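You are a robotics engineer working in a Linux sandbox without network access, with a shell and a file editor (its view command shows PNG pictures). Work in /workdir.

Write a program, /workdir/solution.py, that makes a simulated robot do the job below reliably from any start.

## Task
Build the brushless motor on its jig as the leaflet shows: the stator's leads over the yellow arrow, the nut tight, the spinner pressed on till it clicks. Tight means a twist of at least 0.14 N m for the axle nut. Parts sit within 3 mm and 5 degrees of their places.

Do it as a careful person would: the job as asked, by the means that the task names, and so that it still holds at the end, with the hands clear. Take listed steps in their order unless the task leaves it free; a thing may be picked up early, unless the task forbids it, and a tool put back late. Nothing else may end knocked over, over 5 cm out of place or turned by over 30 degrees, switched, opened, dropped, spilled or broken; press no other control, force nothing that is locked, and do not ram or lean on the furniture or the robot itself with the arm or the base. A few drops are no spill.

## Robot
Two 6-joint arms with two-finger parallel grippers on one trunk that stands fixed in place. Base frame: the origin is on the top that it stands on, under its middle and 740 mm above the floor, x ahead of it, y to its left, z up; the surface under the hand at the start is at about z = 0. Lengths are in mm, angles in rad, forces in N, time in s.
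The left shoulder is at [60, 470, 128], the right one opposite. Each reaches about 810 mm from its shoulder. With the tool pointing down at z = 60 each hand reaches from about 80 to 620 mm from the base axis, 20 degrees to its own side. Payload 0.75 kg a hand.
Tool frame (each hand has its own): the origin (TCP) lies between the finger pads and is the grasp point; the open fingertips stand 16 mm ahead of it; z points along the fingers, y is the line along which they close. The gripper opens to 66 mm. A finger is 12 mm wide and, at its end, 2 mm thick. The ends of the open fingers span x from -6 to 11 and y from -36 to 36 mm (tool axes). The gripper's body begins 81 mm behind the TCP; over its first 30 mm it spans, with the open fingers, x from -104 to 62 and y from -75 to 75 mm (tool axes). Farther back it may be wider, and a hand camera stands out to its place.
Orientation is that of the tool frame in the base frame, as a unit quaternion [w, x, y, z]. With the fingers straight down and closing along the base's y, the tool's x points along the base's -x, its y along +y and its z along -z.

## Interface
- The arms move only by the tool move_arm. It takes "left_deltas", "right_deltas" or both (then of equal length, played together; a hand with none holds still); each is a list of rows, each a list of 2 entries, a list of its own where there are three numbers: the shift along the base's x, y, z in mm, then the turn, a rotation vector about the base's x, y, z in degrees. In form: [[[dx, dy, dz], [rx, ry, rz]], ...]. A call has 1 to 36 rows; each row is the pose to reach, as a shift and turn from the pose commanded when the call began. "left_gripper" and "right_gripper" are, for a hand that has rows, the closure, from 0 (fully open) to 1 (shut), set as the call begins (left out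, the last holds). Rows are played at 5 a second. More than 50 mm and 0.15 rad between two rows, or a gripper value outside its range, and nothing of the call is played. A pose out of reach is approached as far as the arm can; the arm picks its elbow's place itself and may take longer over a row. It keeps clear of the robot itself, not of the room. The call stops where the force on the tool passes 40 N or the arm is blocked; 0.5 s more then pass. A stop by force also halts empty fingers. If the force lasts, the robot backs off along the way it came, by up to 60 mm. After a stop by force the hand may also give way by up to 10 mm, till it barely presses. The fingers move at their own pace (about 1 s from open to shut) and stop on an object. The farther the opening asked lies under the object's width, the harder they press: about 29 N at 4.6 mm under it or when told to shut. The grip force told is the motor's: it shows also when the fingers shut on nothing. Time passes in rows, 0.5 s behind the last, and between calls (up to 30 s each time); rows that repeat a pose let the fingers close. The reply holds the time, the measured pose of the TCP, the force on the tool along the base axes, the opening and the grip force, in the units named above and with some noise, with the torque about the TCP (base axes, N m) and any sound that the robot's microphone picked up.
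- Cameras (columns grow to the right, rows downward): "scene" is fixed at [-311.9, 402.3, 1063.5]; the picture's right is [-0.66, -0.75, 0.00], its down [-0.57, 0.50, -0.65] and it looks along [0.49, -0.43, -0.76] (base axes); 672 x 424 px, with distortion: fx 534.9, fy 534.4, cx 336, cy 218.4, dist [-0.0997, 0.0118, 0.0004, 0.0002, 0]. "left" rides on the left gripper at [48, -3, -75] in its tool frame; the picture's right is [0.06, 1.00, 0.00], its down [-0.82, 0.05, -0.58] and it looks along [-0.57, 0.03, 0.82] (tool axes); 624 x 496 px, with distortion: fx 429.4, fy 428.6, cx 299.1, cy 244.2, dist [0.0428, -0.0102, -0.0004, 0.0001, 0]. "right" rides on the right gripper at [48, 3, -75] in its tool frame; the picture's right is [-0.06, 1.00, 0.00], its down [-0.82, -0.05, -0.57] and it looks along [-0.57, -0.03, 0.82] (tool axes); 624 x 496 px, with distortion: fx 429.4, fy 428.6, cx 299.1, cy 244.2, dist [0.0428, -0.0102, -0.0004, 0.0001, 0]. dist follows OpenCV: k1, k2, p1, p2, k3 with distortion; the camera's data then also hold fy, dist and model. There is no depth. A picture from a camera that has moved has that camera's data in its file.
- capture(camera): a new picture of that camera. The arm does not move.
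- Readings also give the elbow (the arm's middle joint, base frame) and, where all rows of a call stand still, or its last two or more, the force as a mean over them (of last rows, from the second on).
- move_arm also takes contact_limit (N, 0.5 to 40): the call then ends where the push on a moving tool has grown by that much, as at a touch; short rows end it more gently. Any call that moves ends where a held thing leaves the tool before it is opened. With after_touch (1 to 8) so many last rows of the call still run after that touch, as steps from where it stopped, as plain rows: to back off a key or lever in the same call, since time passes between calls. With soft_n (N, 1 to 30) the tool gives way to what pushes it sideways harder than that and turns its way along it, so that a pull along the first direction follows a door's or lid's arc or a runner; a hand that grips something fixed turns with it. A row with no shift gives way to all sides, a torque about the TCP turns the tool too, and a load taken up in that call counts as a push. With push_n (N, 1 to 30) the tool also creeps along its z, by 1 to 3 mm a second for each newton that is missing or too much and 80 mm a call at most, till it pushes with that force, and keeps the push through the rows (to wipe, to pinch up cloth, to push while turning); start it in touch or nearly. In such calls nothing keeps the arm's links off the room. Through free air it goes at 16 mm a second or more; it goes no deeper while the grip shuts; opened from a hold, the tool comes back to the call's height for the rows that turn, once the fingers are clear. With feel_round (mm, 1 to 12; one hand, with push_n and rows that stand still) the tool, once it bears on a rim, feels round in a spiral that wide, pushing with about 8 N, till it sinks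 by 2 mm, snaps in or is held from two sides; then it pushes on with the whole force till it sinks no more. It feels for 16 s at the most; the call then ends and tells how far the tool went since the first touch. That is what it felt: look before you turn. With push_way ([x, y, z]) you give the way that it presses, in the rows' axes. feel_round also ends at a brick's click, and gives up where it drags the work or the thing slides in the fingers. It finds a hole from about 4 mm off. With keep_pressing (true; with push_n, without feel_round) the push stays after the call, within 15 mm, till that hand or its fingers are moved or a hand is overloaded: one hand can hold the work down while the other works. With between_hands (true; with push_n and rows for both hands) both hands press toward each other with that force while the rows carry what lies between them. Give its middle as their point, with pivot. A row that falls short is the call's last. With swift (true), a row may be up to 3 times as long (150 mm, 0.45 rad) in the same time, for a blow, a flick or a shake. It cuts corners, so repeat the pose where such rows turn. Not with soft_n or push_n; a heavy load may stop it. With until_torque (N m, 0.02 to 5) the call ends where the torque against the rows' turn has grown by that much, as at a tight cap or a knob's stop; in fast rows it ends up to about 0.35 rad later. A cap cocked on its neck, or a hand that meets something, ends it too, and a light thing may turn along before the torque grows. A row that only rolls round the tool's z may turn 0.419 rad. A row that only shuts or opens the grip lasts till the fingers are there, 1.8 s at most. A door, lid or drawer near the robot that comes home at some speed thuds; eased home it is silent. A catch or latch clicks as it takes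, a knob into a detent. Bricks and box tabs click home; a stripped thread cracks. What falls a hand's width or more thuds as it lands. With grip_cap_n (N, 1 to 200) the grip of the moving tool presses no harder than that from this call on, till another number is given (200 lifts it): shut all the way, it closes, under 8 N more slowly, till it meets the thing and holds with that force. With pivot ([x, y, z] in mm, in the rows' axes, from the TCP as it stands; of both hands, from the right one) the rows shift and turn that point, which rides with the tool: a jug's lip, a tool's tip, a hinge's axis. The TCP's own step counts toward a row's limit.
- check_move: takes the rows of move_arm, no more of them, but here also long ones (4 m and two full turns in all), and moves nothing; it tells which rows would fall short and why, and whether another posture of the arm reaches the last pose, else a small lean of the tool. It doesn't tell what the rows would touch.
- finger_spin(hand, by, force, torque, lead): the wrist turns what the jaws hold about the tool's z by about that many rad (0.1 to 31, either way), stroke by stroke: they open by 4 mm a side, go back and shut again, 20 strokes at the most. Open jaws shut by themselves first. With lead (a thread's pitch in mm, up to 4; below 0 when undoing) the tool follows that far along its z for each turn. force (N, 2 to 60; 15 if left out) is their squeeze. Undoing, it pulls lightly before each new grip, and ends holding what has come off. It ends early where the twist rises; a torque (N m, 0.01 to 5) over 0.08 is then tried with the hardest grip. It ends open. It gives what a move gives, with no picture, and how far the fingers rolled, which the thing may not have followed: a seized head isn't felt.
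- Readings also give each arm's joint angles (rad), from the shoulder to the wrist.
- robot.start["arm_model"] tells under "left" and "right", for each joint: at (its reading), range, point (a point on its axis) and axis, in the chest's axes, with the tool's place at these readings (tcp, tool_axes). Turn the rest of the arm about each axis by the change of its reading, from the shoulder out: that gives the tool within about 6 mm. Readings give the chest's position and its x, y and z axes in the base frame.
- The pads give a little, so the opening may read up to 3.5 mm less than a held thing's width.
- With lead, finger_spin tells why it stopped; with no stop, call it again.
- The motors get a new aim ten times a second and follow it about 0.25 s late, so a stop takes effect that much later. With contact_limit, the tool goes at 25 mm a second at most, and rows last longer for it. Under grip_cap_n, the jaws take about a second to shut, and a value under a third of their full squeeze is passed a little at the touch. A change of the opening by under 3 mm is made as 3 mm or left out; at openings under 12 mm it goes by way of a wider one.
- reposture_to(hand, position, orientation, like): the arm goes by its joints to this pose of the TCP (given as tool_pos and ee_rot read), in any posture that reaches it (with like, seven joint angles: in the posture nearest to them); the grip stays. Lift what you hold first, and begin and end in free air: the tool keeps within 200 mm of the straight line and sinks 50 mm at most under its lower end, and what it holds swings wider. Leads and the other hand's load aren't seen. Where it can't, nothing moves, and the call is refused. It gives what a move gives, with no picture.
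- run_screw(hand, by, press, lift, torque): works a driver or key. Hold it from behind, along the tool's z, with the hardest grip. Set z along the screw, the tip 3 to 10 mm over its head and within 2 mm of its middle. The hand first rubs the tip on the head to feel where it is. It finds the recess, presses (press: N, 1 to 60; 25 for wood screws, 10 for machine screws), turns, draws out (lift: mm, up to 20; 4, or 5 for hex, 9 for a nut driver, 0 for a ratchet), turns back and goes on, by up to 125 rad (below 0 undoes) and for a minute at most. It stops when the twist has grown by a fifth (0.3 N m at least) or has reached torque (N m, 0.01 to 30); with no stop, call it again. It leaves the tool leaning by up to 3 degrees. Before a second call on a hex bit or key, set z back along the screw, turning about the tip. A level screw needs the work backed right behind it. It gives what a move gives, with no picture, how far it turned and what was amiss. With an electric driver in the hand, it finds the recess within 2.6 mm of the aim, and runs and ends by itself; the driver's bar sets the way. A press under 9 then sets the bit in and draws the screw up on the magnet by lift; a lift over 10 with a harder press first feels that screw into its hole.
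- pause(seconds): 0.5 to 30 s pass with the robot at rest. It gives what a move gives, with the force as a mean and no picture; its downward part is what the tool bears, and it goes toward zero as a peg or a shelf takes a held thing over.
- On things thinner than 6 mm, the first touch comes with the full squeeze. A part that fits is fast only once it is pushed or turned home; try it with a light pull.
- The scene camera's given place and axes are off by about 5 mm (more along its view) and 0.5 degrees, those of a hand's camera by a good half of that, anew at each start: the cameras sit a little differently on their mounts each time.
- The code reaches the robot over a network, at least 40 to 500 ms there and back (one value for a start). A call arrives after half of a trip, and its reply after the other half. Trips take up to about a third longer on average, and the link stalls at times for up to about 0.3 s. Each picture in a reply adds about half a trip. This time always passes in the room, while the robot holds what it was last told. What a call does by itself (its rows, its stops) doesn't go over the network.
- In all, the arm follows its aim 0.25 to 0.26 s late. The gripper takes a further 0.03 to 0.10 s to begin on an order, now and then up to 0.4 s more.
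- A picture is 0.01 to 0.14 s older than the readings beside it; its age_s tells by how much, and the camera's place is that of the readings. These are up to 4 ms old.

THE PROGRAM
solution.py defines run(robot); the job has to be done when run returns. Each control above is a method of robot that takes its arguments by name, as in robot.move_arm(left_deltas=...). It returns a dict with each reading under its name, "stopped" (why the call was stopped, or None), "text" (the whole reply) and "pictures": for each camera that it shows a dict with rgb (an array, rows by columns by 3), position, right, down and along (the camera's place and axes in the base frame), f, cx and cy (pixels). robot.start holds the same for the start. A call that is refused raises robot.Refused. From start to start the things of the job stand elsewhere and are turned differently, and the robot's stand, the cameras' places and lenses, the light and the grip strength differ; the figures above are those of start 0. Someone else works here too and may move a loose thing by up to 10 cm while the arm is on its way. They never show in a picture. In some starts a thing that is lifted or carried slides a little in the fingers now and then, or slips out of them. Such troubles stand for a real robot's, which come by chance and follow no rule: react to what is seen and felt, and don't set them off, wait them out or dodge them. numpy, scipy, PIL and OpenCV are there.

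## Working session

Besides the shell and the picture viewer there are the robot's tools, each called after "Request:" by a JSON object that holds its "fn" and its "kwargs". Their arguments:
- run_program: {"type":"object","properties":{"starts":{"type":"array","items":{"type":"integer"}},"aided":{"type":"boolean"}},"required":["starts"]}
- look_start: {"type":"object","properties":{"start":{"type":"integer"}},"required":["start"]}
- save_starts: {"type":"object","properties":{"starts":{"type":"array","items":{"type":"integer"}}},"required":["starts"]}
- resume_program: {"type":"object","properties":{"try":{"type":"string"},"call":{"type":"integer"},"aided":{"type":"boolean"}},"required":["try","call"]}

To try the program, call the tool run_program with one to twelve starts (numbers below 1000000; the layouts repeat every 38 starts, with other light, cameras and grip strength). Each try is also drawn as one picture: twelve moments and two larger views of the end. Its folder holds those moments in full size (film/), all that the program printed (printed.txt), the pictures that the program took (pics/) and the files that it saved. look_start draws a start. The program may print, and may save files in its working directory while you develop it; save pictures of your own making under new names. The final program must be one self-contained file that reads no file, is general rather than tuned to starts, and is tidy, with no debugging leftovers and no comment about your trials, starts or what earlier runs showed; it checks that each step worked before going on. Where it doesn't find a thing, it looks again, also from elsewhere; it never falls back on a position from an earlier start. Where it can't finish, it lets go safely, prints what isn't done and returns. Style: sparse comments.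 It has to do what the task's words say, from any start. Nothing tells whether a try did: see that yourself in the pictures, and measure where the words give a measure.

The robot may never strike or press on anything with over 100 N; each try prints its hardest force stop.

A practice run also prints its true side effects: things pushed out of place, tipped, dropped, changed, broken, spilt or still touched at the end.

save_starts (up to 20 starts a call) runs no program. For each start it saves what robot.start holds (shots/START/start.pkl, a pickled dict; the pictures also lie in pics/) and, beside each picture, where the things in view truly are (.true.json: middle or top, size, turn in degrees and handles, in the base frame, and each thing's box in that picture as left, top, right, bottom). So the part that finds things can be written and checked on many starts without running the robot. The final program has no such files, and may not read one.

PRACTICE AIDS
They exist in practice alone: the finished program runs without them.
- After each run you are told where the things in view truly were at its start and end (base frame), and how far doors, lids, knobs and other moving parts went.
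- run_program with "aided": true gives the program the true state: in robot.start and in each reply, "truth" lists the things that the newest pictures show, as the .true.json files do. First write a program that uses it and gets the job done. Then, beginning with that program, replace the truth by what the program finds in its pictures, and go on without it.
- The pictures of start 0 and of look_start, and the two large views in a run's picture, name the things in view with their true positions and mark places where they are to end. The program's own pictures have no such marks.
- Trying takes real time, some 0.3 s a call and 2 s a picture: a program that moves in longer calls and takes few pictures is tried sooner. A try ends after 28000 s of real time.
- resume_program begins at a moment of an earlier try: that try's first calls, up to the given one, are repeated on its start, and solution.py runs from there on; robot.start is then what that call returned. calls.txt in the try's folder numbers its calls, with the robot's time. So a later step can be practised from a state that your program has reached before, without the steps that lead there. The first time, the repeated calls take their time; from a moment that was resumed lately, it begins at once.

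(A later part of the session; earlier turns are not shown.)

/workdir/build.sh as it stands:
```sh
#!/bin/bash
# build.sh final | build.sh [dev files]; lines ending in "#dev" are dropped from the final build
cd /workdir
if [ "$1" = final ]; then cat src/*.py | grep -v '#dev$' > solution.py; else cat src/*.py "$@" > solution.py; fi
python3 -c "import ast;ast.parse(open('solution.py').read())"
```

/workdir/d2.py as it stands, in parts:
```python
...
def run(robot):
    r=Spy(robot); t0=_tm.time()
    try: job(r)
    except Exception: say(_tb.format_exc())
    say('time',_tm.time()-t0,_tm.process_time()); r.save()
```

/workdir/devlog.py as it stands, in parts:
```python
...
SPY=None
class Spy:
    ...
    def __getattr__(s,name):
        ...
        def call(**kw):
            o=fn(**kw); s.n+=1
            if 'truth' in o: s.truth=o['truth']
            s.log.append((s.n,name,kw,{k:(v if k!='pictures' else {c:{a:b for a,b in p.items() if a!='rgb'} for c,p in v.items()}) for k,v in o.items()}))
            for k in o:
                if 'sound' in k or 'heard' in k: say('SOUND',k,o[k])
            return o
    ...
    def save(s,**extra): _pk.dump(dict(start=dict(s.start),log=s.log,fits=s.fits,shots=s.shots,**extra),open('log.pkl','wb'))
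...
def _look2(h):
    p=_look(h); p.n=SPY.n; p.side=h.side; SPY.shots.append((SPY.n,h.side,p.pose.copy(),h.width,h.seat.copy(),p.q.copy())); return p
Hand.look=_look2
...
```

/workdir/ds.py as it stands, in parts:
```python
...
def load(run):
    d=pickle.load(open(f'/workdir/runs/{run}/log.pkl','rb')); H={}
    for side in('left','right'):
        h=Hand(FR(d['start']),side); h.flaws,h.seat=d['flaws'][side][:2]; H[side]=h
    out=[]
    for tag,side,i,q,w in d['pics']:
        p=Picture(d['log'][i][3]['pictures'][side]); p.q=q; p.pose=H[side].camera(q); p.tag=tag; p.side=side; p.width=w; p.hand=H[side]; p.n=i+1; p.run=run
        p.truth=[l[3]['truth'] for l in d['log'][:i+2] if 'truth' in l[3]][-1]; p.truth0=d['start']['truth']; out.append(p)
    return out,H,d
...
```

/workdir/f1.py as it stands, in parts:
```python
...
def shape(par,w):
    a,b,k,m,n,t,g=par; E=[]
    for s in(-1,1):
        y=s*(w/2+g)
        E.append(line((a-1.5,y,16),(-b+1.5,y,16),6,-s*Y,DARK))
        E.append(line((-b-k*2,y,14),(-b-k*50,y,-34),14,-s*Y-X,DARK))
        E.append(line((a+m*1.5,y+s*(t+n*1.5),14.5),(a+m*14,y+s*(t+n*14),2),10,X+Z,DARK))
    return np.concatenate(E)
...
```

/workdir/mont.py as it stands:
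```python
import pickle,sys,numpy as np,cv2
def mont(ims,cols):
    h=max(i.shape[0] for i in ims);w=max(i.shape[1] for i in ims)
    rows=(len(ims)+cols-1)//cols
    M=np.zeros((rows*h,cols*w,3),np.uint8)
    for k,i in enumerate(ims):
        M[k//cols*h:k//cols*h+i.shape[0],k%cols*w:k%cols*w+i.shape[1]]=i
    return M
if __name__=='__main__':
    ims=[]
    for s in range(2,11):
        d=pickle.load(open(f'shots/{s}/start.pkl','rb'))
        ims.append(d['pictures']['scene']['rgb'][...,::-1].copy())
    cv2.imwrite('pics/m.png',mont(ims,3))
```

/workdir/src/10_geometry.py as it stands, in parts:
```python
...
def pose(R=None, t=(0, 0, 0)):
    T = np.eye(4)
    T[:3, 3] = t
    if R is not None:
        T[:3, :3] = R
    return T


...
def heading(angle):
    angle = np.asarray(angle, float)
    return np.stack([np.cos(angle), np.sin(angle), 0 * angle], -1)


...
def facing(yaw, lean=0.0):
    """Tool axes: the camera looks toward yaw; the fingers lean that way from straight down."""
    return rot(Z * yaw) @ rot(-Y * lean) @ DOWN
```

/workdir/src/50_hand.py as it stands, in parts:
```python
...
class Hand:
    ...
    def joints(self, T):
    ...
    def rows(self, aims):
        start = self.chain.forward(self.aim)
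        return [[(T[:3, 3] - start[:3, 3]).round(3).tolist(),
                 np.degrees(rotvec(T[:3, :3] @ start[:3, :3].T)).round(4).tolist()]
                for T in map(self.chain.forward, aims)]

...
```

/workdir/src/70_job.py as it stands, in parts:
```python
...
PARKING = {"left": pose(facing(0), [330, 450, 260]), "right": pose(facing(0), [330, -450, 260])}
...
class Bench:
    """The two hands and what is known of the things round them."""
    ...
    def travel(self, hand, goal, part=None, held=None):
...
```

Request:
{"fn": "run_program", "kwargs": {"starts": [13,33,36,11], "aided": true}}

```text
start 13: the program ran to its end; ended at 51 s after 42 calls; force stops 0; side effects: none; picture: runs/009_start13/film.png
truly, at the start (base frame, mm): wound stator middle [146.0, 32.0, 9.0], turned 46.0 degrees; ball bearing middle [222.0, 93.0, 23.0], turned -95.0 degrees; ball bearing middle [214.0, -12.0, 23.0], turned -95.0 degrees; brass spacer middle [308.0, -20.0, 24.0], turned -95.0 degrees; rotor bell middle [198.0, -250.0, 21.0], turned -166.0 degrees; axle collar middle [290.0, -280.0, 22.0], turned -91.0 degrees; axle nut middle [467.0, -89.0, 7.0], turned -27.0 degrees; spinner cap middle [417.0, -481.0, 19.0], turned 127.0 degrees; stator parts board middle [273.0, 33.0, 17.0], turned -95.0 degrees; rotor parts board middle [345.0, -325.0, 17.0], turned -91.0 degrees; motor jig middle [330.0, -150.0, 43.0], turned -90.0 degrees; motor leaflet middle [617.0, -237.0, 133.0], turned -90.0 degrees
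truly, at the end (base frame, mm): wound stator middle [146.0, 32.0, 9.0], turned 46.0 degrees; ball bearing middle [222.0, 93.0, 23.0], turned -95.0 degrees; ball bearing middle [214.0, -12.0, 23.0], turned -95.0 degrees; brass spacer middle [308.0, -20.0, 24.0], turned -95.0 degrees; rotor bell middle [198.0, -250.0, 21.0], turned -166.0 degrees; axle collar middle [290.0, -280.0, 22.0], turned -91.0 degrees; axle nut middle [467.0, -89.0, 7.0], turned -27.0 degrees; spinner cap middle [417.0, -481.0, 19.0], turned 127.0 degrees; stator parts board middle [273.0, 33.0, 17.0], turned -95.0 degrees; motor jig middle [330.0, -150.0, 43.0], turned -90.0 degrees; rotor parts board middle [345.0, -325.0, 17.0], turned -91.0 degrees

start 33: the program ran to its end; ended at 52 s after 42 calls; force stops 0; side effects: none; picture: runs/009_start33/film.png
truly, at the start (base frame, mm): wound stator middle [127.0, 21.0, 9.0], turned -143.0 degrees; ball bearing middle [176.0, 86.0, 23.0], turned -71.0 degrees; ball bearing middle [211.0, -13.0, 23.0], turned -71.0 degrees; brass spacer middle [300.0, 19.0, 24.0], turned -71.0 degrees; rotor bell middle [422.0, -260.0, 33.0], turned -108.0 degrees; axle collar middle [323.0, -292.0, 22.0], turned -89.0 degrees; axle nut middle [440.0, -185.0, 7.0], turned -126.0 degrees; spinner cap middle [387.0, -379.0, 31.0], turned -68.0 degrees; stator parts board middle [246.0, 52.0, 17.0], turned -71.0 degrees; motor jig middle [330.0, -150.0, 43.0], turned -90.0 degrees; rotor parts board middle [379.0, -336.0, 17.0], turned -89.0 degrees; motor leaflet middle [607.0, -193.0, 133.0], turned -91.0 degrees
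truly, at the end (base frame, mm): wound stator middle [127.0, 21.0, 9.0], turned -143.0 degrees; ball bearing middle [176.0, 86.0, 23.0], turned -71.0 degrees; ball bearing middle [211.0, -13.0, 23.0], turned -71.0 degrees; brass spacer middle [300.0, 19.0, 24.0], turned -71.0 degrees; rotor bell middle [422.0, -260.0, 33.0], turned -108.0 degrees; axle collar middle [323.0, -292.0, 22.0], turned -89.0 degrees; axle nut middle [440.0, -185.0, 7.0], turned -126.0 degrees; spinner cap middle [387.0, -379.0, 31.0], turned -68.0 degrees; stator parts board middle [246.0, 52.0, 17.0], turned -71.0 degrees; motor jig middle [330.0, -150.0, 43.0], turned -90.0 degrees; rotor parts board middle [379.0, -336.0, 17.0], turned -89.0 degrees

start 36: the program ran to its end; ended at 199 s after 206 calls; force stops 0; side effects: none; picture: runs/009_start36/film.png
truly, at the start (base frame, mm): wound stator middle [161.0, -119.0, 9.0], turned 52.0 degrees; ball bearing middle [271.0, 47.0, 23.0], turned -99.0 degrees; ball bearing middle [254.0, -57.0, 23.0], turned -99.0 degrees; brass spacer middle [347.0, -72.0, 24.0], turned -99.0 degrees; rotor bell middle [416.0, -218.0, 21.0], turned -93.0 degrees; axle collar middle [302.0, -354.0, 22.0], turned -126.0 degrees; axle nut middle [180.0, -246.0, 7.0], turned 27.0 degrees; spinner cap middle [212.0, -506.0, 19.0], turned -91.0 degrees; rotor parts board middle [320.0, -423.0, 17.0], turned -126.0 degrees; motor leaflet middle [565.0, -194.0, 133.0], turned -90.0 degrees; motor jig middle [280.0, -200.0, 43.0], turned -90.0 degrees
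truly, at the end (base frame, mm): wound stator middle [269.0, -200.0, 34.0], turned -90.0 degrees; ball bearing middle [280.0, -200.0, 64.0], turned -115.0 degrees; ball bearing middle [280.0, -200.0, 47.0], turned -115.0 degrees; rotor bell middle [390.0, -284.0, 21.0], turned -93.0 degrees; axle collar middle [302.0, -354.0, 22.0], turned -126.0 degrees; axle nut middle [180.0, -246.0, 7.0], turned 27.0 degrees; spinner cap middle [212.0, -506.0, 19.0], turned -91.0 degrees; motor leaflet middle [565.0, -194.0, 133.0], turned -90.0 degrees; motor jig middle [280.0, -200.0, 43.0], turned -90.0 degrees; stator parts board middle [316.0, -16.0, 17.0], turned -99.0 degrees; rotor parts board middle [320.0, -423.0, 17.0], turned -126.0 degrees

start 11: the program ran to its end; ended at 348 s after 331 calls; force stops 0; side effects: none; picture: runs/009_start11/film.png
truly, at the start (base frame, mm): wound stator middle [216.0, -142.0, 9.0], turned -73.0 degrees; ball bearing middle [261.0, 91.0, 23.0], turned -72.0 degrees; ball bearing middle [293.0, -9.0, 23.0], turned -72.0 degrees; brass spacer middle [383.0, 19.0, 24.0], turned -72.0 degrees; rotor bell middle [200.0, -379.0, 21.0], turned 63.0 degrees; axle collar middle [322.0, -337.0, 22.0], turned -95.0 degrees; axle nut middle [400.0, -254.0, 7.0], turned -173.0 degrees; spinner cap middle [294.0, -505.0, 19.0], turned 61.0 degrees; stator parts board middle [330.0, 55.0, 17.0], turned -72.0 degrees; motor jig middle [330.0, -150.0, 43.0], turned -90.0 degrees; rotor parts board middle [373.0, -386.0, 17.0], turned -95.0 degrees; motor leaflet middle [610.0, -203.0, 133.0], turned -91.0 degrees
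truly, at the end (base frame, mm): wound stator middle [319.0, -150.0, 34.0], turned -90.0 degrees; ball bearing middle [330.0, -150.0, 64.0], turned -88.0 degrees; ball bearing middle [330.0, -150.0, 47.0], turned -86.0 degrees; brass spacer middle [330.0, -150.0, 56.0], turned -80.0 degrees; rotor bell middle [331.0, -150.0, 50.0], turned 78.0 degrees; axle collar middle [330.0, -150.0, 73.0], turned -64.0 degrees; axle nut middle [400.0, -254.0, 7.0], turned -173.0 degrees; spinner cap middle [294.0, -505.0, 19.0], turned 61.0 degrees; motor jig middle [330.0, -150.0, 43.0], turned -90.0 degrees; rotor parts board middle [373.0, -386.0, 17.0], turned -95.0 degrees; motor leaflet middle [610.0, -203.0, 133.0], turned -91.0 degrees; stator parts board middle [330.0, 55.0, 17.0], turned -72.0 degrees
```

```bash
cd /workdir && tail -n 8 runs/009_start13/dev.txt | cut -c1-200; tail -n 6 runs/009_start33/dev.txt| cut -c1-200; grep -v travel runs/009_start11/dev.txt | sed "s/{'name': //; s/'size.*'yaw'/yaw/; s/  */ /g" | cut -c1-170
```

```text
         ~~~^^^
  File "solution.py", line 1083, in job
    held=b.take(R,part,T,G[0][1],G[0][2])
  File "solution.py", line 965, in take
    raise Trouble(f"no way to the {part.name}")
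<run_path>.Trouble: no way to the stator

[42] time 62.76 3.11
    held=b.take(R,part,T,G[0][1],G[0][2])
  File "solution.py", line 965, in take
    raise Trouble(f"no way to the {part.name}")
<run_path>.Trouble: no way to the stator

[42] time 66.12 3.17
[5] cal right 163 0.88 [ 7.0 -13.8 -2.3 -1.9 0.4 -3.7]
[8] cal right 217 0.93 [-0.3 0.8 -0.2 -0.2 -0.7 0.1]
[11] cal right 172 0.92 [ 0.5 -0.8 -1.3 -0.3 -0.2 0.1]
[14] cal right 180 0.89 [-0.1 0.6 0.9 0.0 -0.6 0.1]
[17] cal right 166 0.84 [-1.0 -0.8 1.1 -0.1 0.7 0.0]
[20] cal right 168 0.95 [ 0.4 0.3 -0.2 0.5 0.3 0.2]
[23] cal right 194 0.9 [-0.2 0.1 0.8 0.1 -0.3 0.2]
[26] cal right 203 0.9 [-0.1 -0.4 0.7 -0.3 0.1 0.0]
[29] cal right 145 0.85 [ 0.1 0.5 0.0 -0.1 0.2 0.0]
[29] flaws [-13.1 1.7 -9.7 22.8 -6.2 -71.8 -0.0 0.5 0.7 -3.3 -7.0 -0.0] [ 0.7 -0.1 -0.3] [-6.6 -5.2 -6.5] [-5.7 0.3 -1.3 0.0 -0.0] [ 0.2 -1.1 -0.2 0.1 0.6 0.1] [ 0.6 0.2 
[29] ===== stator
[33] grasps [(np.float64(0.4), 1, 60), (np.float64(0.6), 1, 60), (np.float64(0.6), 7, 60), (np.float64(0.6), 9, 60), (np.float64(0.9), 7, 60), (np.float64(1.2), 1, 60)]
[37] take stator 87 0.99 [ 0.0 0.6 0.4 -0.2 0.3 0.1] truth [ 0.2 0.8 -1.5] T1/0
[39] take stator 82 0.93 [0.1 0.0 0.5 0.1 0.0 0.1] truth [ 0.1 0.8 -1.1] T1/0
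[44] settled True [-0.4 -0.1 -0.4 -0.0 -0.5 0.1] [ 2.6 3.6 -0.8]
[45] gripped 45.3 32.3 [ 1.0 -0.1 -0.5 -0.1 -0.1 -0.0] [-0.2 -1.2 -0.8]
[47] hold stator 45.3 79 0.95 [-0.3 0.2 0.3 -0.0 -0.1 0.2] truth [ 0.3 0.4 -1.3] T1/0
[50] hold stator 45.3 74 0.85 [ 0.0 0.0 0.0 0.0 0.1 -0.0] truth [ 0.3 -0.1 -0.3] T0/2
[50] jig 60 0.75 [ 0.1 -0.4 -0.5 -0.0 0.0 -0.1]
[50] miss [-1.2 0.9 10.1 0.4 -0.1 -0.4]
[62] hold stator 45.3 74 0.89 [-0.0 0.0 -0.0 0.1 0.0 -0.1] truth [-0.4 -0.2 -1. ] T0/2
[62] jig 66 0.77 [-0.0 -0.4 -0.4 -0.0 -0.0 -0.0]
[62] miss [ 0.4 -0.1 0.4 -0.0 -0.4 -0.1]
[63] down 83.0 True [ 0.5 0.1 83.0] [ 0.5 -0.3 1.8] 45.3 None
[64] down 76.0 True [ 0.6 -0.2 76.5] [0.7 0.4 3.1] 45.3 None
[65] down 69.0 True [ 0.2 -0.6 68.7] [ 0.2 -0.2 2.8] 45.3 None
[66] down 62.0 True [ 0.4 -0.0 62.9] [ 0.7 -0.5 2.2] 45.3 None
[67] down 55.0 True [ 0.3 -0.3 54.4] [0.5 0.6 2.8] 45.3 None
[68] down 48.0 True [-0.1 -0.7 47.4] [ 0.2 -0.1 2.1] 45.3 None
[69] down 41.0 True [ 0.1 -0.4 41.7] [ 1.6 -0.2 2.2] 45.3 None
[70] down 34.0 True [ 0.5 0.2 34.5] [0.6 0.5 1.8] 45.3 None
[71] down 26.4 True [ 0.6 0.2 26.9] [0.7 1.1 1.8] 45.3 None
[72] down 23.4 True [ 0.4 0.2 25.1] [-4.1 -4.4 5.9] 45.3 None
[73] seated 0.82 [ 0.3 -0.4 24.6 -0.9 -0.9 179.9] [-0.0 -0.1 0.1 -0.5 0.4 -0.1] [ 0.2 -0.4 -0.5] T1/0 ['wound stator', 'centre': [319.0, -150.0, 34.0], yaw: -90.0, 'tilt'
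[76] after 0.88 [ 0.4 -0.1 23.6 -1.1 -0.7 179.9] ['wound stator', 'centre': [319.0, -150.0, 34.0], yaw: -90.0, 'tilt': 0, 'foot_top_z': [25.0, 43.0]}]
[76] ===== bearing
[80] grasps [(np.float64(0.6), 0, 41), (np.float64(0.6), 0, 41), (np.float64(0.6), 0, 41), (np.float64(0.7), 0, 41), (np.float64(0.7), 0, 41), (np.float64(0.7), 0, 41)]
[84] take bearing 60 1.0 [-0.3 -0.3 0.1 0.4 -0.3 -0.0] truth [ 0.4 -0.5 0.1] T1/0
[86] take bearing 60 1.0 [ 0.2 -0.2 0.5 -0.0 -0.1 -0.0] truth [ 0.6 -0.7 0.6] T1/0
[88] settled True [ 0.4 -0.3 0.2 -0.7 0.3 0.1] [-0.1 -0.5 1.5]
[89] gripped 24.9 32.7 [-0.5 -0.1 0.5 -1.0 -0.1 0.2] [0.8 0.5 1.9]
[91] hold bearing 24.9 52 1.0 [-0.0 -0.1 0.0 0.3 0.7 -0.0] truth [ 0.9 -0.3 0. ] T1/1
[94] hold bearing 24.9 52 1.0 [ 0.0 -0.0 0.1 -0.1 -0.2 -0.0] truth [ 0.3 -0.7 0.9] T0/0
[94] jig 65 0.94 [ 0.2 -0.3 -0.7 -0.1 0.1 0.1]
[94] miss [ 3.2 -0.7 12.6 0.1 -0.6 -0.9]
[102] hold bearing 24.9 52 1.0 [-0.0 -0.0 0.0 -0.0 0.0 0.0] truth [ 0. -0.2 0.9] T1/1
[102] jig 60 0.94 [ 0.1 -0.2 -0.6 -0.0 0.1 0.2]
[102] miss [-0.2 -0.0 0.5 0.1 0.4 -0.3]
[103] down 83.0 True [-0.6 -0.4 81.0] [-0.4 0.7 4.7] 24.9 None
[104] down 76.0 True [-0.1 0.1 74.8] [0.0 1.5 3.9] 24.9 None
[105] down 69.0 True [-0.0 0.2 68.8] [-0.3 -0.1 3.6] 24.9 None
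[106] down 62.0 True [-0.2 -0.3 61.3] [1.3 0.6 2.8] 24.9 None
[107] down 55.0 True [-0.2 -0.2 54.1] [1.5 1.0 2.5] 24.9 None
[108] down 48.0 True [ 0.1 0.4 49.4] [0.3 0.7 4.0] 24.9 None
[109] down 44 True [ 0.3 0.1 44.6] [-0.2 0.2 5.7] 24.9 None
[110] down 41 True [ 0.3 0.1 44.5] [-1.6 -1.5 13.5] 24.9 None
[111] seated 0.75 [ 0.3 -0.3 43.8 -0.1 0.2 -14.7] [-0.0 -0.0 0.0 -0.1 0.1 -0.0] [ 0.3 -0.3 0.8] T0/0 ['ball bearing', 'centre': [261.0, 90.0, 23.0], yaw: -87.0, 'tilt': 0
[114] after 0.8 [ 0.6 -0.1 43.5 0.6 -0.3 -14.7] ['ball bearing', 'centre': [261.0, 90.0, 23.0], yaw: -87.0, 'tilt': 0, 'foot_top_z': [43.0, 51.0]}]
[114] ===== spacer
[118] grasps [(np.float64(0.9), 8, 31), (np.float64(0.9), 9, 31), (np.float64(0.9), 9, 31), (np.float64(0.9), 8, 31), (np.float64(1.0), 10, 31), (np.float64(1.0), 7, 31)]
[122] take spacer 43 0.93 [-0.1 -0.6 0.1 -1.6 -2.5 0.0] truth [ 0.3 -1.4 2.1] T0/0
[124] take spacer 44 0.94 [-0.2 0.2 -0.5 0.6 -0.9 -0.0] truth [ 0.1 -1.3 1.6] T1/0
[128] settled True [-0.2 -0.4 0.6 -0.1 1.1 0.3] [-2.9 -5.3 0.6]
[129] gripped 14.5 32.8 [-1.2 -0.6 -0.2 -0.1 0.8 0.2] [ -6.7 -10.3 -0.4]
[131] hold spacer 14.5 29 1.0 [ 1.0 0.1 0.0 0.6 -0.4 -0.0] truth [-0. -1.4 2.2] T2/0
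[134] hold spacer 14.5 29 1.0 [ 0.0 0.1 -0.1 0.1 -0.2 0.0] truth [-0.6 -1.6 1.6] T1/1
[134] jig 72 0.99 [ 0.4 -0.2 -1.0 -0.1 0.1 0.1]
[134] miss [ 0.8 1.5 17.1 0.7 -0.7 -0.2]
[149] hold spacer 14.5 26 0.9 [-0.1 -0.1 0.1 -0.1 0.2 -0.0] truth [-1.2 -1. 2.1] T1/2
[149] jig 67 0.99 [ 0.2 -0.3 -0.5 -0.1 0.1 0.1]
[149] miss [ 0.5 0.0 -0.9 -0.5 0.3 -0.3]
[150] down 83.0 True [ 0.4 -0.1 83.4] [4.1 4.5 1.3] 14.5 None
[151] down 76.0 True [-0.0 -0.4 76.1] [-0.5 0.2 3.4] 14.3 None
[152] down 69.0 True [-0.4 -0.7 69.6] [-2.8 -1.5 6.4] 14.3 None
[153] down 62.0 True [-0.3 -0.6 62.0] [-1.6 -2.1 6.5] 14.3 None
[154] down 55.0 True [-0.6 -0.7 54.7] [-1.7 -1.6 5.4] 14.3 None
[155] down 52 True [ 0.1 0.2 53.2] [-3.0 -1.0 12.5] 14.1 None
[156] down 49 True [ 0.1 0.2 53.1] [-3.0 -3.3 14.6] 14.1 None
[157] seated 0.48 [-0.7 -1.7 55.8 -4.3 0.4 0.2] [-1.0 -1.5 2.9 -4.4 0.7 0.0] [-1.6 -1.3 4.3] T4/0 ['brass spacer', 'centre': [331.0, -150.0, 56.0], yaw: -81.0, 'tilt': 0,
[160] after 0.6 [-0.4 -1.6 55.6 -3.0 0.3 0.2] ['brass spacer', 'centre': [330.0, -150.0, 56.0], yaw: -80.0, 'tilt': 0, 'foot_top_z': [51.0, 60.0]}]
[160] ===== bearing
[164] grasps [(np.float64(0.2), 8, 41), (np.float64(0.2), 8, 41), (np.float64(0.2), 8, 41), (np.float64(0.3), 8, 41), (np.float64(0.8), 15, 41), (np.float64(0.8), 15, 41)
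[168] take bearing 60 1.0 [-0.2 -0.7 -0.4 0.1 -0.1 -0.0] truth [ 1.1 0.1 -0.3] T0/0
[170] take bearing 60 1.0 [-0.3 0.2 0.8 -0.1 0.0 -0.0] truth [0.8 0.3 0.5] T0/0
[183] settled True [ 0.6 -0.0 0.6 -0.4 -0.1 -0.2] [-1.9 -5.6 -2.2]
[184] gripped 24.4 33.2 [-0.0 -0.9 -0.8 -0.0 -0.2 0.1] [0.8 3.9 0.0]
[186] hold bearing 24.4 51 1.0 [ 1.0 -0.4 0.3 -0.1 0.1 0.0] truth [0.7 0. 0.8] T0/0
[189] hold bearing 24.4 51 1.0 [ 0.0 0.0 -0.1 0.1 -0.2 0.0] truth [ 0.4 -1.2 0.8] T1/1
[189] jig 68 1.0 [ 0.3 -0.4 -0.8 -0.1 0.1 0.1]
[189] miss [ 4.3 3.4 19.6 1.0 -0.8 -0.5]
[192] hold bearing 24.4 51 1.0 [-0.0 -0.0 0.0 -0.1 -0.0 0.0] truth [ 0.2 -0.3 0.9] T1/1
[192] jig 57 0.98 [ 0.4 -0.2 -0.8 0.0 0.2 0.2]
[192] miss [-0.5 -0.2 -0.4 0.2 0.4 0.1]
[193] down 83.0 True [ 0.0 -0.6 82.7] [ 1.7 -0.5 4.0] 24.4 None
[194] down 76.0 True [-0.4 0.0 75.6] [-0.3 -0.6 2.9] 24.4 None
[195] down 69.0 True [-0.2 -0.1 69.4] [0.7 0.3 3.7] 24.4 None
[196] down 61 True [-0.3 -0.1 61.5] [-1.2 -1.2 6.9] 24.4 None
[197] down 58 True [-0.3 0.1 61.4] [-4.8 -4.5 9.3] 24.4 None
[198] seated 0.78 [ 0.5 -0.1 60.6 0.1 0.3 -14.7] [-0.0 -0.1 0.1 -0.1 0.2 -0.0] [ 0.5 -0.1 0.6] T0/0 ['ball bearing', 'centre': [330.0, -150.0, 64.0], yaw: -86.0, 'tilt': 
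[201] after 0.88 [ 0.4 -0.1 60.3 0.5 -0.4 -14.7] ['ball bearing', 'centre': [330.0, -150.0, 64.0], yaw: -86.0, 'tilt': 0, 'foot_top_z': [43.0, 51.0]}]
[201] ===== rotor bell
[205] grasps [(np.float64(0.1), 0, 48), (np.float64(0.1), 0, 48), (np.float64(0.1), 0, 48), (np.float64(0.1), 0, 48), (np.float64(0.1), 0, 48), (np.float64(0.1), 0, 48)]
[209] take rotor bell 72 0.82 [-0.2 -0.3 0.1 0.1 -0.4 -0.0] truth [-0.8 0.1 -0.5] T0/0
[211] take rotor bell 70 0.89 [-0.0 0.0 0.2 -0.1 0.3 0.0] truth [-0.7 0.2 -0.3] T0/0
[215] settled True [-0.1 -0.1 0.3 0.1 0.2 0.1] [-1.3 -0.1 1.1]
[216] gripped 31.5 33.5 [-0.7 -0.2 0.5 0.3 -0.1 -0.2] [-1.6 -0.2 -0.2]
[218] hold rotor bell 31.5 50 0.83 [ 0.5 -0.1 -0.2 0.5 -0.1 -0.0] truth [-0.9 0.2 0.2] T1/1
[221] hold rotor bell 31.5 49 0.8 [ 0.1 -0.1 0.0 -0.2 -0.2 -0.0] truth [-0.3 -0.6 0. ] T1/1
[221] jig 26 0.9 [ 0.0 -0.3 -0.8 -0.0 0.0 0.0]
[221] miss [ 1.3 2.1 1.3 -0.8 0.1 -0.2]
[236] hold rotor bell 31.5 47 0.77 [-0.0 -0.0 0.0 -0.1 -0.0 0.0] truth [-0.3 -0.9 0.6] T1/1
[236] jig 27 0.9 [ 0.2 -0.1 -0.8 -0.0 0.0 0.0]
[236] miss [-0.4 -0.8 -0.1 -0.6 -0.8 -0.4]
[251] hold rotor bell 31.5 47 0.77 [-0.0 -0.0 0.0 0.0 0.0 -0.0] truth [ 0.4 -0.5 0.7] T1/1
[251] jig 25 0.89 [ 0.3 -0.3 -0.7 -0.0 0.0 0.0]
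[251] miss [ 0.1 -0.1 -0.1 0.7 -0.4 -0.2]
[252] down 83.0 True [ 0.8 -1.1 81.3] [ 0.8 -1.0 2.5] 31.5 None
[253] down 76.0 True [-1.4 -1.9 73.0] [-0.5 0.7 2.7] 31.5 None
[254] down 69.0 True [-1.0 -1.2 67.9] [2.2 2.2 0.9] 31.5 None
[255] down 62.0 True [-0.2 -0.3 59.1] [0.2 0.6 3.0] 31.5 None
[256] down 55.0 True [-0.4 -0.8 54.2] [0.3 1.5 2.5] 31.5 None
[257] down 48.0 True [ 0.2 0.1 49.0] [1.3 1.3 2.0] 31.5 None
[258] down 41.0 True [ 0.0 -0.4 39.3] [0.4 1.2 2.4] 31.5 None
[259] down 34.0 True [-0.1 -0.2 34.7] [0.8 0.1 2.3] 31.5 None
[260] down 31 True [-0.3 -0.3 30.9] [0.9 0.9 3.6] 31.5 None
[261] down 28 True [ 0.6 0.5 30.4] [ 1.3 2.8 12.1] 31.5 None
[262] seated 0.72 [ 0.5 0.1 29.6 0.2 0.3 14.9] [-0.2 -0.0 -0.0 0.1 0.5 0.0] [-0.4 0.1 0.1] T0/0 ['rotor bell', 'centre': [331.0, -150.0, 50.0], yaw: 78.0, 'tilt': 0, 'foo
[265] after 0.79 [ 0.7 -0.3 29.4 -0.2 -0.2 14.9] ['rotor bell', 'centre': [331.0, -150.0, 50.0], yaw: 78.0, 'tilt': 0, 'foot_top_z': [29.0, 70.0]}]
[265] ===== collar
[269] grasps [(np.float64(0.9), 1, 37), (np.float64(0.9), 1, 37), (np.float64(0.9), 1, 37), (np.float64(1.0), 1, 37), (np.float64(1.0), 1, 37), (np.float64(1.0), 1, 37)]
[273] take collar 42 0.93 [-0.6 -0.4 1.2 -0.5 0.8 0.0] truth [-0.8 -0.5 1.2] T1/0
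[275] take collar 43 0.96 [-0.2 0.1 -0.2 0.9 -0.3 0.0] truth [-1.1 -0.5 1. ] T0/0
[277] settled True [-0.7 0.3 0.7 0.6 0.5 -0.1] [-0.1 -0.8 0.9]
[278] gripped 20.9 33.4 [-0.7 -0.3 0.6 0.7 0.5 -0.1] [ 1.1 -0.1 1.2]
[280] hold collar 20.9 31 0.97 [ 0.8 -0.4 -0.1 0.6 -2.5 -0.0] truth [-0.3 -0.8 0.7] T4/2
[283] hold collar 20.9 32 1.0 [-0.5 -0.1 0.7 -0.5 1.9 0.0] truth [-0.6 -1.3 1.3] T3/3
[283] jig 57 0.93 [ 0.1 -0.2 -0.6 -0.0 0.1 0.0]
[283] miss [-0.9 0.2 5.9 -0.5 2.5 0.1]
[298] hold collar 20.9 32 1.0 [ 0.2 -0.0 -0.1 0.1 -1.0 0.0] truth [-0.3 -0.4 0.9] T1/1
[298] jig 54 0.93 [ 0.3 -0.0 -0.4 0.0 0.1 0.1]
[298] miss [-1.2 -0.8 0.4 0.1 -0.6 -0.2]
[313] hold collar 20.9 31 0.97 [-0.0 0.0 0.0 -0.1 0.2 -0.0] truth [-0.6 -0.6 1.8] T0/1
[313] jig 53 0.93 [ 0.2 -0.2 -0.3 0.0 0.1 0.0]
[313] miss [-0.1 -0.4 -0.8 -0.2 0.3 -0.3]
[314] down 83.0 True [-0.7 -1.4 82.3] [-0.6 0.6 4.1] 20.9 None
[315] down 76.0 True [-0.2 -0.6 72.3] [0.8 0.9 3.0] 20.9 None
[316] down 69 True [-0.0 -0.4 69.5] [3.7 6.3 3.7] 20.9 None
[317] down 66 True [ 0.1 -0.4 69.5] [-1.8 -0.8 11.2] 20.9 None
[318] seated 1.0 [ 0.2 -0.7 69.8 0.8 -0.1 29.9] [-0.1 0.1 0.4 0.8 -0.4 0.0] [-0.8 -0.7 1.8] T1/1 ['axle collar', 'centre': [331.0, -150.0, 73.0], yaw: -64.0, 'tilt': 1, '
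[321] after 0.98 [-0.6 -0.7 70.5 1.0 0.4 29.9] ['axle collar', 'centre': [330.0, -150.0, 73.0], yaw: -64.0, 'tilt': 0, 'foot_top_z': [68.0, 78.0]}]
[321] ===== nut
[325] grasps [(np.float64(0.7), 7, 40), (np.float64(1.8), 7, 40), (np.float64(1.9), 7, 40), (np.float64(1.9), 7, 40), (np.float64(2.1), 7, 34), (np.float64(3.3), 7, 34)]
[329] take nut 35 0.88 [ 0.3 -0.2 0.8 1.6 -3.2 -0.0] truth [-0.2 -0.2 -1.4] T10/0
[331] take nut 26 0.59 [ 1.2 0.2 -1.6 -5.1 3.6 0.0] truth [ 1.6 0.7 -2.7] T5/0
[331] Traceback (most recent call last):
 File "solution.py", line 1104, in run
 try: job(r)
 ~~~^^^
 File "solution.py", line 1083, in job
 held=b.take(R,part,T,G[0][1],G[0][2])
 File "solution.py", line 970, in take
 raise Trouble(f"the {part.name} is not where it was")
<run_path>.Trouble: the nut is not where it was

[331] time 462.91 12.34
```

```bash
cd /workdir && cat > fv.py <<'E'
import sys,pickle,glob,cv2,numpy as np
from mont import mont
# fv.py cols scale run:n[:x0,y0,x1,y1] ...
cols,sc=int(sys.argv[1]),float(sys.argv[2]); ims=[]; L={}; run=None
for a in sys.argv[3:]:
    f=a.split(':')
    if '_' in f[0]: run=f.pop(0)
    n=int(f[0])
    if run not in L: L[run]=pickle.load(open(f'runs/{run}/log.pkl','rb'))
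    fs=sorted(glob.glob(f'runs/{run}/pics/*.png')); fs=[x for x in fs if int(x.split('/')[-1].split('_')[0])<=n]; fs.sort(key=lambda x:int(x.split('/')[-1].split('_')[0])); fn=fs[-1]; n=int(fn.split('/')[-1].split('_')[0])
    im=cv2.imread(fn); box=[int(x) for x in f[1].split(',')] if len(f)>1 else [0,0,im.shape[1],im.shape[0]]
    im=im[box[1]:box[3],box[0]:box[2]]; g=min(2,125/np.percentile(im,75)); im=cv2.resize(np.clip(im*max(g,1.),0,255).astype(np.uint8),None,fx=sc,fy=sc,interpolation=cv2.INTER_CUBIC if sc>1 else cv2.INTER_AREA)
    last={}
    for m,name,pts,hits,q,T in L[run]['fits']:
        if m==n and (name not in last or hits>=last[name][1]): last[name]=(pts,hits,q)
    for k,(name,(pts,hits,q)) in enumerate(last.items()):
        for u in (pts-box[:2]+.5)*sc-.5:
            if abs(u).max()<3000: cv2.circle(im,(int(round(u[0])),int(round(u[1]))),1,[(0,255,0),(255,0,255),(255,255,0)][k%3],-1)
    cv2.putText(im,f"{run[-8:]} {n} "+' '.join(f'{k[:4]} {v[2]:.2f}' for k,v in last.items()),(3,14),0,.5,(0,255,255),1); ims.append(im)
cv2.imwrite('pics/m.png',mont(ims,cols))
E
B=130,0,470,300; python3 fv.py 4 1.2 009_start11:62:$B 73:$B 102:$B 149:$B 157:$B 201:$B 251:$B 265:$B 313:$B 321:$B 329:$B 331:$B; grep -E "miss|seated|after|=====|Troub|gripped" runs/009_start36/dev.txt | sed "s/\[{'name'.*//; s/  */ /g" | cut -c1-120; grep travel runs/009_start{13,33}/dev.txt | tail -n 22 | cut -c1-150 | grep -v "\[[0-9]\]"
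```

```text
[29] ===== stator
[47] gripped 45.5 25.5 [ 0.6 -0.8 -0.2 -0.3 -0.0 0.2] [-0.7 -2.3 -0.4]
[52] miss [-2.9 -0.0 10.9 0.3 1.5 -0.6]
[61] miss [ 0.3 0.2 -0.0 -0.1 0.4 0.2]
[72] seated 0.82 [ 0.4 -0.2 24.5 -2.5 -0.8 179.9] [-0.3 -0.1 -0.1 -0.4 1.5 -0.2] [ 0.1 -0.3 -0.8] T2/0 
[75] after 0.9 [ 0.6 -0.5 23.5 -1.9 -0.3 180.0] 
[75] ===== bearing
[89] gripped 25.0 26.3 [-0.1 0.1 -0.1 -0.2 -0.2 -0.0] [-2.2 -2.4 0.4]
[94] miss [ 1.7 0.2 15.0 0.2 -0.5 -0.5]
[106] miss [-0.3 -0.2 -0.1 -0.2 0.7 -0.1]
[115] seated 0.77 [ 0.4 -0.1 43.9 0.2 0.0 -15.0] [-0.1 -0.3 0.7 -0.2 0.3 0.0] [ 0.4 -0.1 0.9] T0/0 
[118] after 0.8 [ 0.4 -0.0 43.7 0.5 -0.3 -15.0] 
[118] ===== spacer
[141] gripped 14.8 26.1 [-0.0 0.5 -0.1 0.9 -0.2 -0.0] [5.0 6.3 0.3]
[146] miss [ 0.6 2.3 16.3 0.7 -0.9 -0.4]
[152] miss [-0.1 -0.1 -0.6 1.2 -0.9 0.5]
[158] miss [-0.5 -0.1 0.5 0.4 0.5 0.2]
[166] seated 0.56 [-0.2 -0.8 56.4 0.1 3.7 -0.3] [-0.4 -0.6 3.6 -0.1 3.7 -0.0] [ 0.1 -1.8 4.8] T4/0 
[169] after 0.53 [-0.9 -1.2 59.4 1.4 1.1 -0.4] 
[169] ===== bearing
[181] gripped 25.0 25.6 [ 0.5 0.7 3.0 -0.7 -0.2 -0.4] [2.0 4.2 3.8]
[186] miss [ 3.9 3.5 19.2 0.5 -0.4 -0.1]
[189] miss [-0.5 -0.2 0.3 0.1 0.4 -0.0]
[195] seated 0.78 [ 0.4 -0.1 60.7 0.3 0.2 -15.0] [-0.1 -0.2 0.4 -0.0 0.1 -0.0] [ 0.4 -0.1 0.7] T0/0 
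[198] after 0.92 [ 0.4 -0.1 60.7 0.7 -0.5 -15.0] 
[198] ===== rotor bell
 raise Trouble(f"the {part.name} is not where it was")
<run_path>.Trouble: the rotor bell is not where it was
runs/009_start13/dev.txt:[13] travel right [ 365.5 -147.8  149.1] 12 True [-1.4  1.9  2.0] None
runs/009_start13/dev.txt:[16] travel right [ 295.6 -192.7  135.6] 24 True [-0.4 -2.0  0.5] None
runs/009_start13/dev.txt:[19] travel right [ 275.2 -132.5  139.8] 13 True [ 1.1 -0.9 -0.0] None
runs/009_start13/dev.txt:[22] travel right [ 323.8 -115.0  149.1] 12 True [ 0.9 -0.6 -0.1] None
runs/009_start13/dev.txt:[25] travel right [ 292.0 -161.8  210.0] 18 True [2.3 0.5 0.2] None
runs/009_start13/dev.txt:[28] travel right [ 310.1 -253.9  125.9] 15 True [-0.7 -1.2  2.1] None
runs/009_start13/dev.txt:[37] travel right [158.8   8.1 101.1] None False [ 149.8 -264.2   26.3] None
runs/009_start13/dev.txt:[39] travel right [170.0 -10.4  88.9] 12 True [-3.3  0.7 -0.9] None
runs/009_start13/dev.txt:[42] travel right [135.6  44.9  56.3] None False [ 32.2 -53.7  32.3] None
runs/009_start33/dev.txt:[10] travel right [ 359.2 -198.8  139.9] 13 True [-1.6  0.1 -2.7] None
runs/009_start33/dev.txt:[13] travel right [ 364.8 -146.8  149.1] 12 True [-1.6  0.3 -0.5] None
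runs/009_start33/dev.txt:[16] travel right [ 296.8 -192.8  135.7] 24 True [-0.7 -2.5  1.2] None
runs/009_start33/dev.txt:[19] travel right [ 275.5 -133.7  139.9] 13 True [ 0.6 -1.4 -0.4] None
runs/009_start33/dev.txt:[22] travel right [ 322.9 -115.8  149.1] 12 True [ 0.6 -2.8 -0.9] None
runs/009_start33/dev.txt:[25] travel right [ 292.9 -162.6  209.9] 18 True [ 0.9  1.5 -0.4] None
runs/009_start33/dev.txt:[28] travel right [ 311.2 -253.5  126.2] 15 True [-0.7 -0.9  3.7] None
runs/009_start33/dev.txt:[37] travel right [154.8 -18.3 101.2] None False [ 155.6 -236.8   28.7] None
runs/009_start33/dev.txt:[39] travel right [166.1 -36.7  89.2] 11 True [-2.7 -1.4 -1.7] None
runs/009_start33/dev.txt:[42] travel right [137.1  13.4  56.7] None False [ 26.8 -50.7  31.4] None
```

View /workdir/pics/m.png

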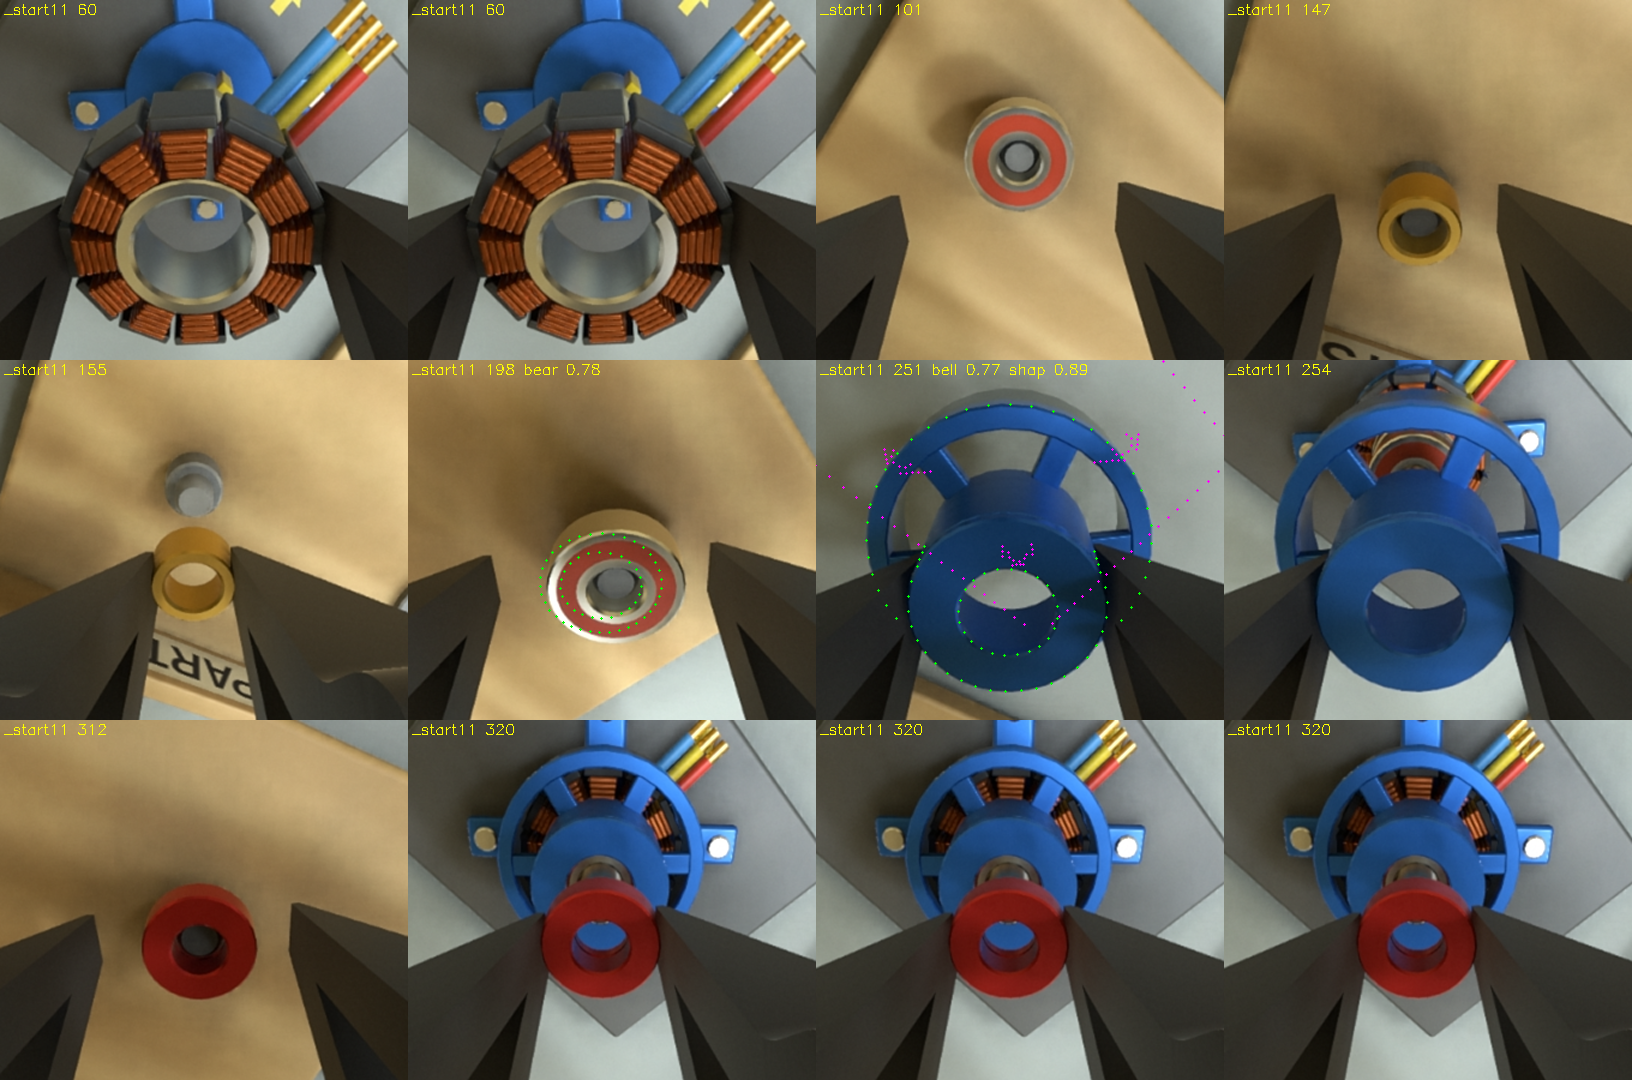

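```bash
cd /workdir && ls runs/009_start11/pics/*.png | wc -l; ls runs/009_start11/pics/ | tail -3; tail -3 runs/009_start11/calls.txt; python3 - <<'E'
import pickle
d=pickle.load(open('/workdir/runs/009_start13/log.pkl','rb'))
for n,name,kw,o in d['log'][-9:]:
    if name=='check_move': print(n,len(kw['right_deltas']),o['text'][:400])
E
python3 - <<'E'
s=open('/workdir/devlog.py').read()
s=s.replace("SPY.shots.append((SPY.n,h.side,p.pose.copy(),h.width,h.seat.copy(),p.q.copy()))","SPY.shots.append((SPY.n,h.side,p.pose.copy(),h.width,h.seat.copy(),p.q.copy()))")
s=s.replace("{c:{a:b for a,b in p.items() if a!='rgb'} for c,p in v.items()}","{c:{a:(b if a!='rgb' else cv2.imencode('.png',b)[1]) for a,b in p.items()} for c,p in v.items()}")
open('/workdir/devlog.py','w').write(s)
s=open('/workdir/fv.py').read()
a=s.index("    fs=sorted"); b=s.index("box=[int")
s=s[:a]+"    n,_,_,o=[l for l in L[run]['log'] if l[0]<=n and l[1]=='capture'][-1]\n    im=cv2.imdecode(list(o['pictures'].values())[0]['rgb'],1)[...,::-1]; "+s[b:]
open('/workdir/fv.py','w').write(s)
E
cat > d3.py <<'E'
def run(robot):
    r=Spy(robot); b=Bench(r); rng=np.random.default_rng(int(abs(robot.start['right_tool_pos'][0])*10)); out=[]
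    b.travel(b.left,PARKING['left']); b.travel(b.right,PARKING['right'])
    for k in range(420):
        h=b.left if k%4==0 else b.right
        if k%4==3:
            a=rng.uniform(-1.2,1.6); p=[60,-470,0]+heading(a)*rng.uniform(90,240)
        else:
            a=rng.uniform(-1.6,1.3)*(-1 if h is b.left else 1); p=heading(a)*rng.uniform(90,260)
        T=pose(facing(rng.uniform(-3.14,3.14),rng.uniform(-.4,.4)),p+Z*rng.uniform(20,140)); q=h.joints(T)
        if q is None: continue
        o=r.check_move(**{h.side+'_deltas':h.rows([h.q+(q-h.q)*s for s in(.5,1)])})
        out.append((h.side,T,q,o['text']))
    r.log=[]; r.save(out=out)
E
./build.sh devlog.py d3.py
```

```text
65
369_right.png
371_right.json
371_right.png
329 346.2 s capture
330 348.0 s move_arm
331 348.2 s capture
34 18 right hand would fall short: row 15, 16, 17, 18 (row 15: the arm would meet the robot's body; short by 5.0 mm and 0.017 rad; no clear posture reaches the last pose from here; it does with the tool turned by [-0.14, 0.227, 0.0] rad about the base axes)
35 22 right hand would fall short: row 17, 18, 19, 20, 21, 22 (row 17: the arm would meet the robot's body; short by 6.0 mm and 0.017 rad; no clear posture reaches the last pose from here; it does with the tool turned by [-0.14, 0.227, 0.0] rad about the base axes)
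36 26 right hand would fall short: row 19, 20, 21, 22, 23, 24, 25, 26 (row 19: the arm would meet the robot's body; short by 6.0 mm and 0.017 rad; no clear posture reaches the last pose from here; it does with the tool turned by [-0.14, 0.227, 0.0] rad about the base axes)
37 30 right hand would fall short: row 28, 29, 30 (row 28: the arm would meet the robot's body; short by 7.0 mm and 0.035 rad; no clear posture reaches the last pose from here; it does with the tool turned by [-0.14, 0.227, 0.0] rad about the base axes)
38 12 every row is in reach
42 6 right hand would fall short: row 4, 5, 6 (row 4: the arm would meet the robot's body; short by 6.0 mm and 0.052 rad; no clear posture reaches the last pose from here; it does with the tool turned by [-0.07, 0.244, 0.0] rad about the base axes)
```

Request:
{"fn": "run_program", "kwargs": {"starts": [13,33]}}

```text
start 13: the program ran to its end; ended at 75 s after 321 calls; force stops 0; side effects: none; picture: runs/010_start13/film.png
truly, at the start (base frame, mm): wound stator middle [146.0, 32.0, 9.0], turned 46.0 degrees; ball bearing middle [222.0, 93.0, 23.0], turned -95.0 degrees; ball bearing middle [214.0, -12.0, 23.0], turned -95.0 degrees; brass spacer middle [308.0, -20.0, 24.0], turned -95.0 degrees; rotor bell middle [198.0, -250.0, 21.0], turned -166.0 degrees; axle collar middle [290.0, -280.0, 22.0], turned -91.0 degrees; axle nut middle [467.0, -89.0, 7.0], turned -27.0 degrees; spinner cap middle [417.0, -481.0, 19.0], turned 127.0 degrees; stator parts board middle [273.0, 33.0, 17.0], turned -95.0 degrees; rotor parts board middle [345.0, -325.0, 17.0], turned -91.0 degrees; motor jig middle [330.0, -150.0, 43.0], turned -90.0 degrees; motor leaflet middle [617.0, -237.0, 133.0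], turned -90.0 degrees
truly, at the end (base frame, mm): wound stator middle [146.0, 32.0, 9.0], turned 46.0 degrees; ball bearing middle [222.0, 93.0, 23.0], turned -95.0 degrees; ball bearing middle [214.0, -12.0, 23.0], turned -95.0 degrees; brass spacer middle [308.0, -20.0, 24.0], turned -95.0 degrees; rotor bell middle [198.0, -250.0, 21.0], turned -166.0 degrees; axle collar middle [290.0, -280.0, 22.0], turned -91.0 degrees; axle nut middle [467.0, -89.0, 7.0], turned -27.0 degrees; spinner cap middle [417.0, -481.0, 19.0], turned 127.0 degrees; rotor parts board middle [345.0, -325.0, 17.0], turned -91.0 degrees; motor jig middle [330.0, -150.0, 43.0], turned -90.0 degrees; motor leaflet middle [617.0, -237.0, 133.0], turned -90.0 degrees

start 33: the program ran to its end; ended at 93 s after 341 calls; force stops 0; side effects: none; picture: runs/010_start33/film.png
truly, at the start (base frame, mm): wound stator middle [127.0, 21.0, 9.0], turned -143.0 degrees; ball bearing middle [176.0, 86.0, 23.0], turned -71.0 degrees; ball bearing middle [211.0, -13.0, 23.0], turned -71.0 degrees; brass spacer middle [300.0, 19.0, 24.0], turned -71.0 degrees; rotor bell middle [422.0, -260.0, 33.0], turned -108.0 degrees; axle collar middle [323.0, -292.0, 22.0], turned -89.0 degrees; axle nut middle [440.0, -185.0, 7.0], turned -126.0 degrees; spinner cap middle [387.0, -379.0, 31.0], turned -68.0 degrees; stator parts board middle [246.0, 52.0, 17.0], turned -71.0 degrees; motor jig middle [330.0, -150.0, 43.0], turned -90.0 degrees; rotor parts board middle [379.0, -336.0, 17.0], turned -89.0 degrees; motor leaflet middle [607.0, -193.0, 133.0], turned -91.0 degrees
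truly, at the end (base frame, mm): wound stator middle [127.0, 21.0, 9.0], turned -143.0 degrees; ball bearing middle [176.0, 86.0, 23.0], turned -71.0 degrees; ball bearing middle [211.0, -13.0, 23.0], turned -71.0 degrees; brass spacer middle [300.0, 19.0, 24.0], turned -71.0 degrees; rotor bell middle [422.0, -260.0, 33.0], turned -108.0 degrees; axle collar middle [323.0, -292.0, 22.0], turned -89.0 degrees; axle nut middle [440.0, -185.0, 7.0], turned -126.0 degrees; spinner cap middle [387.0, -379.0, 31.0], turned -68.0 degrees; rotor parts board middle [379.0, -336.0, 17.0], turned -89.0 degrees; motor jig middle [330.0, -150.0, 43.0], turned -90.0 degrees; motor leaflet middle [607.0, -193.0, 133.0], turned -91.0 degrees
```

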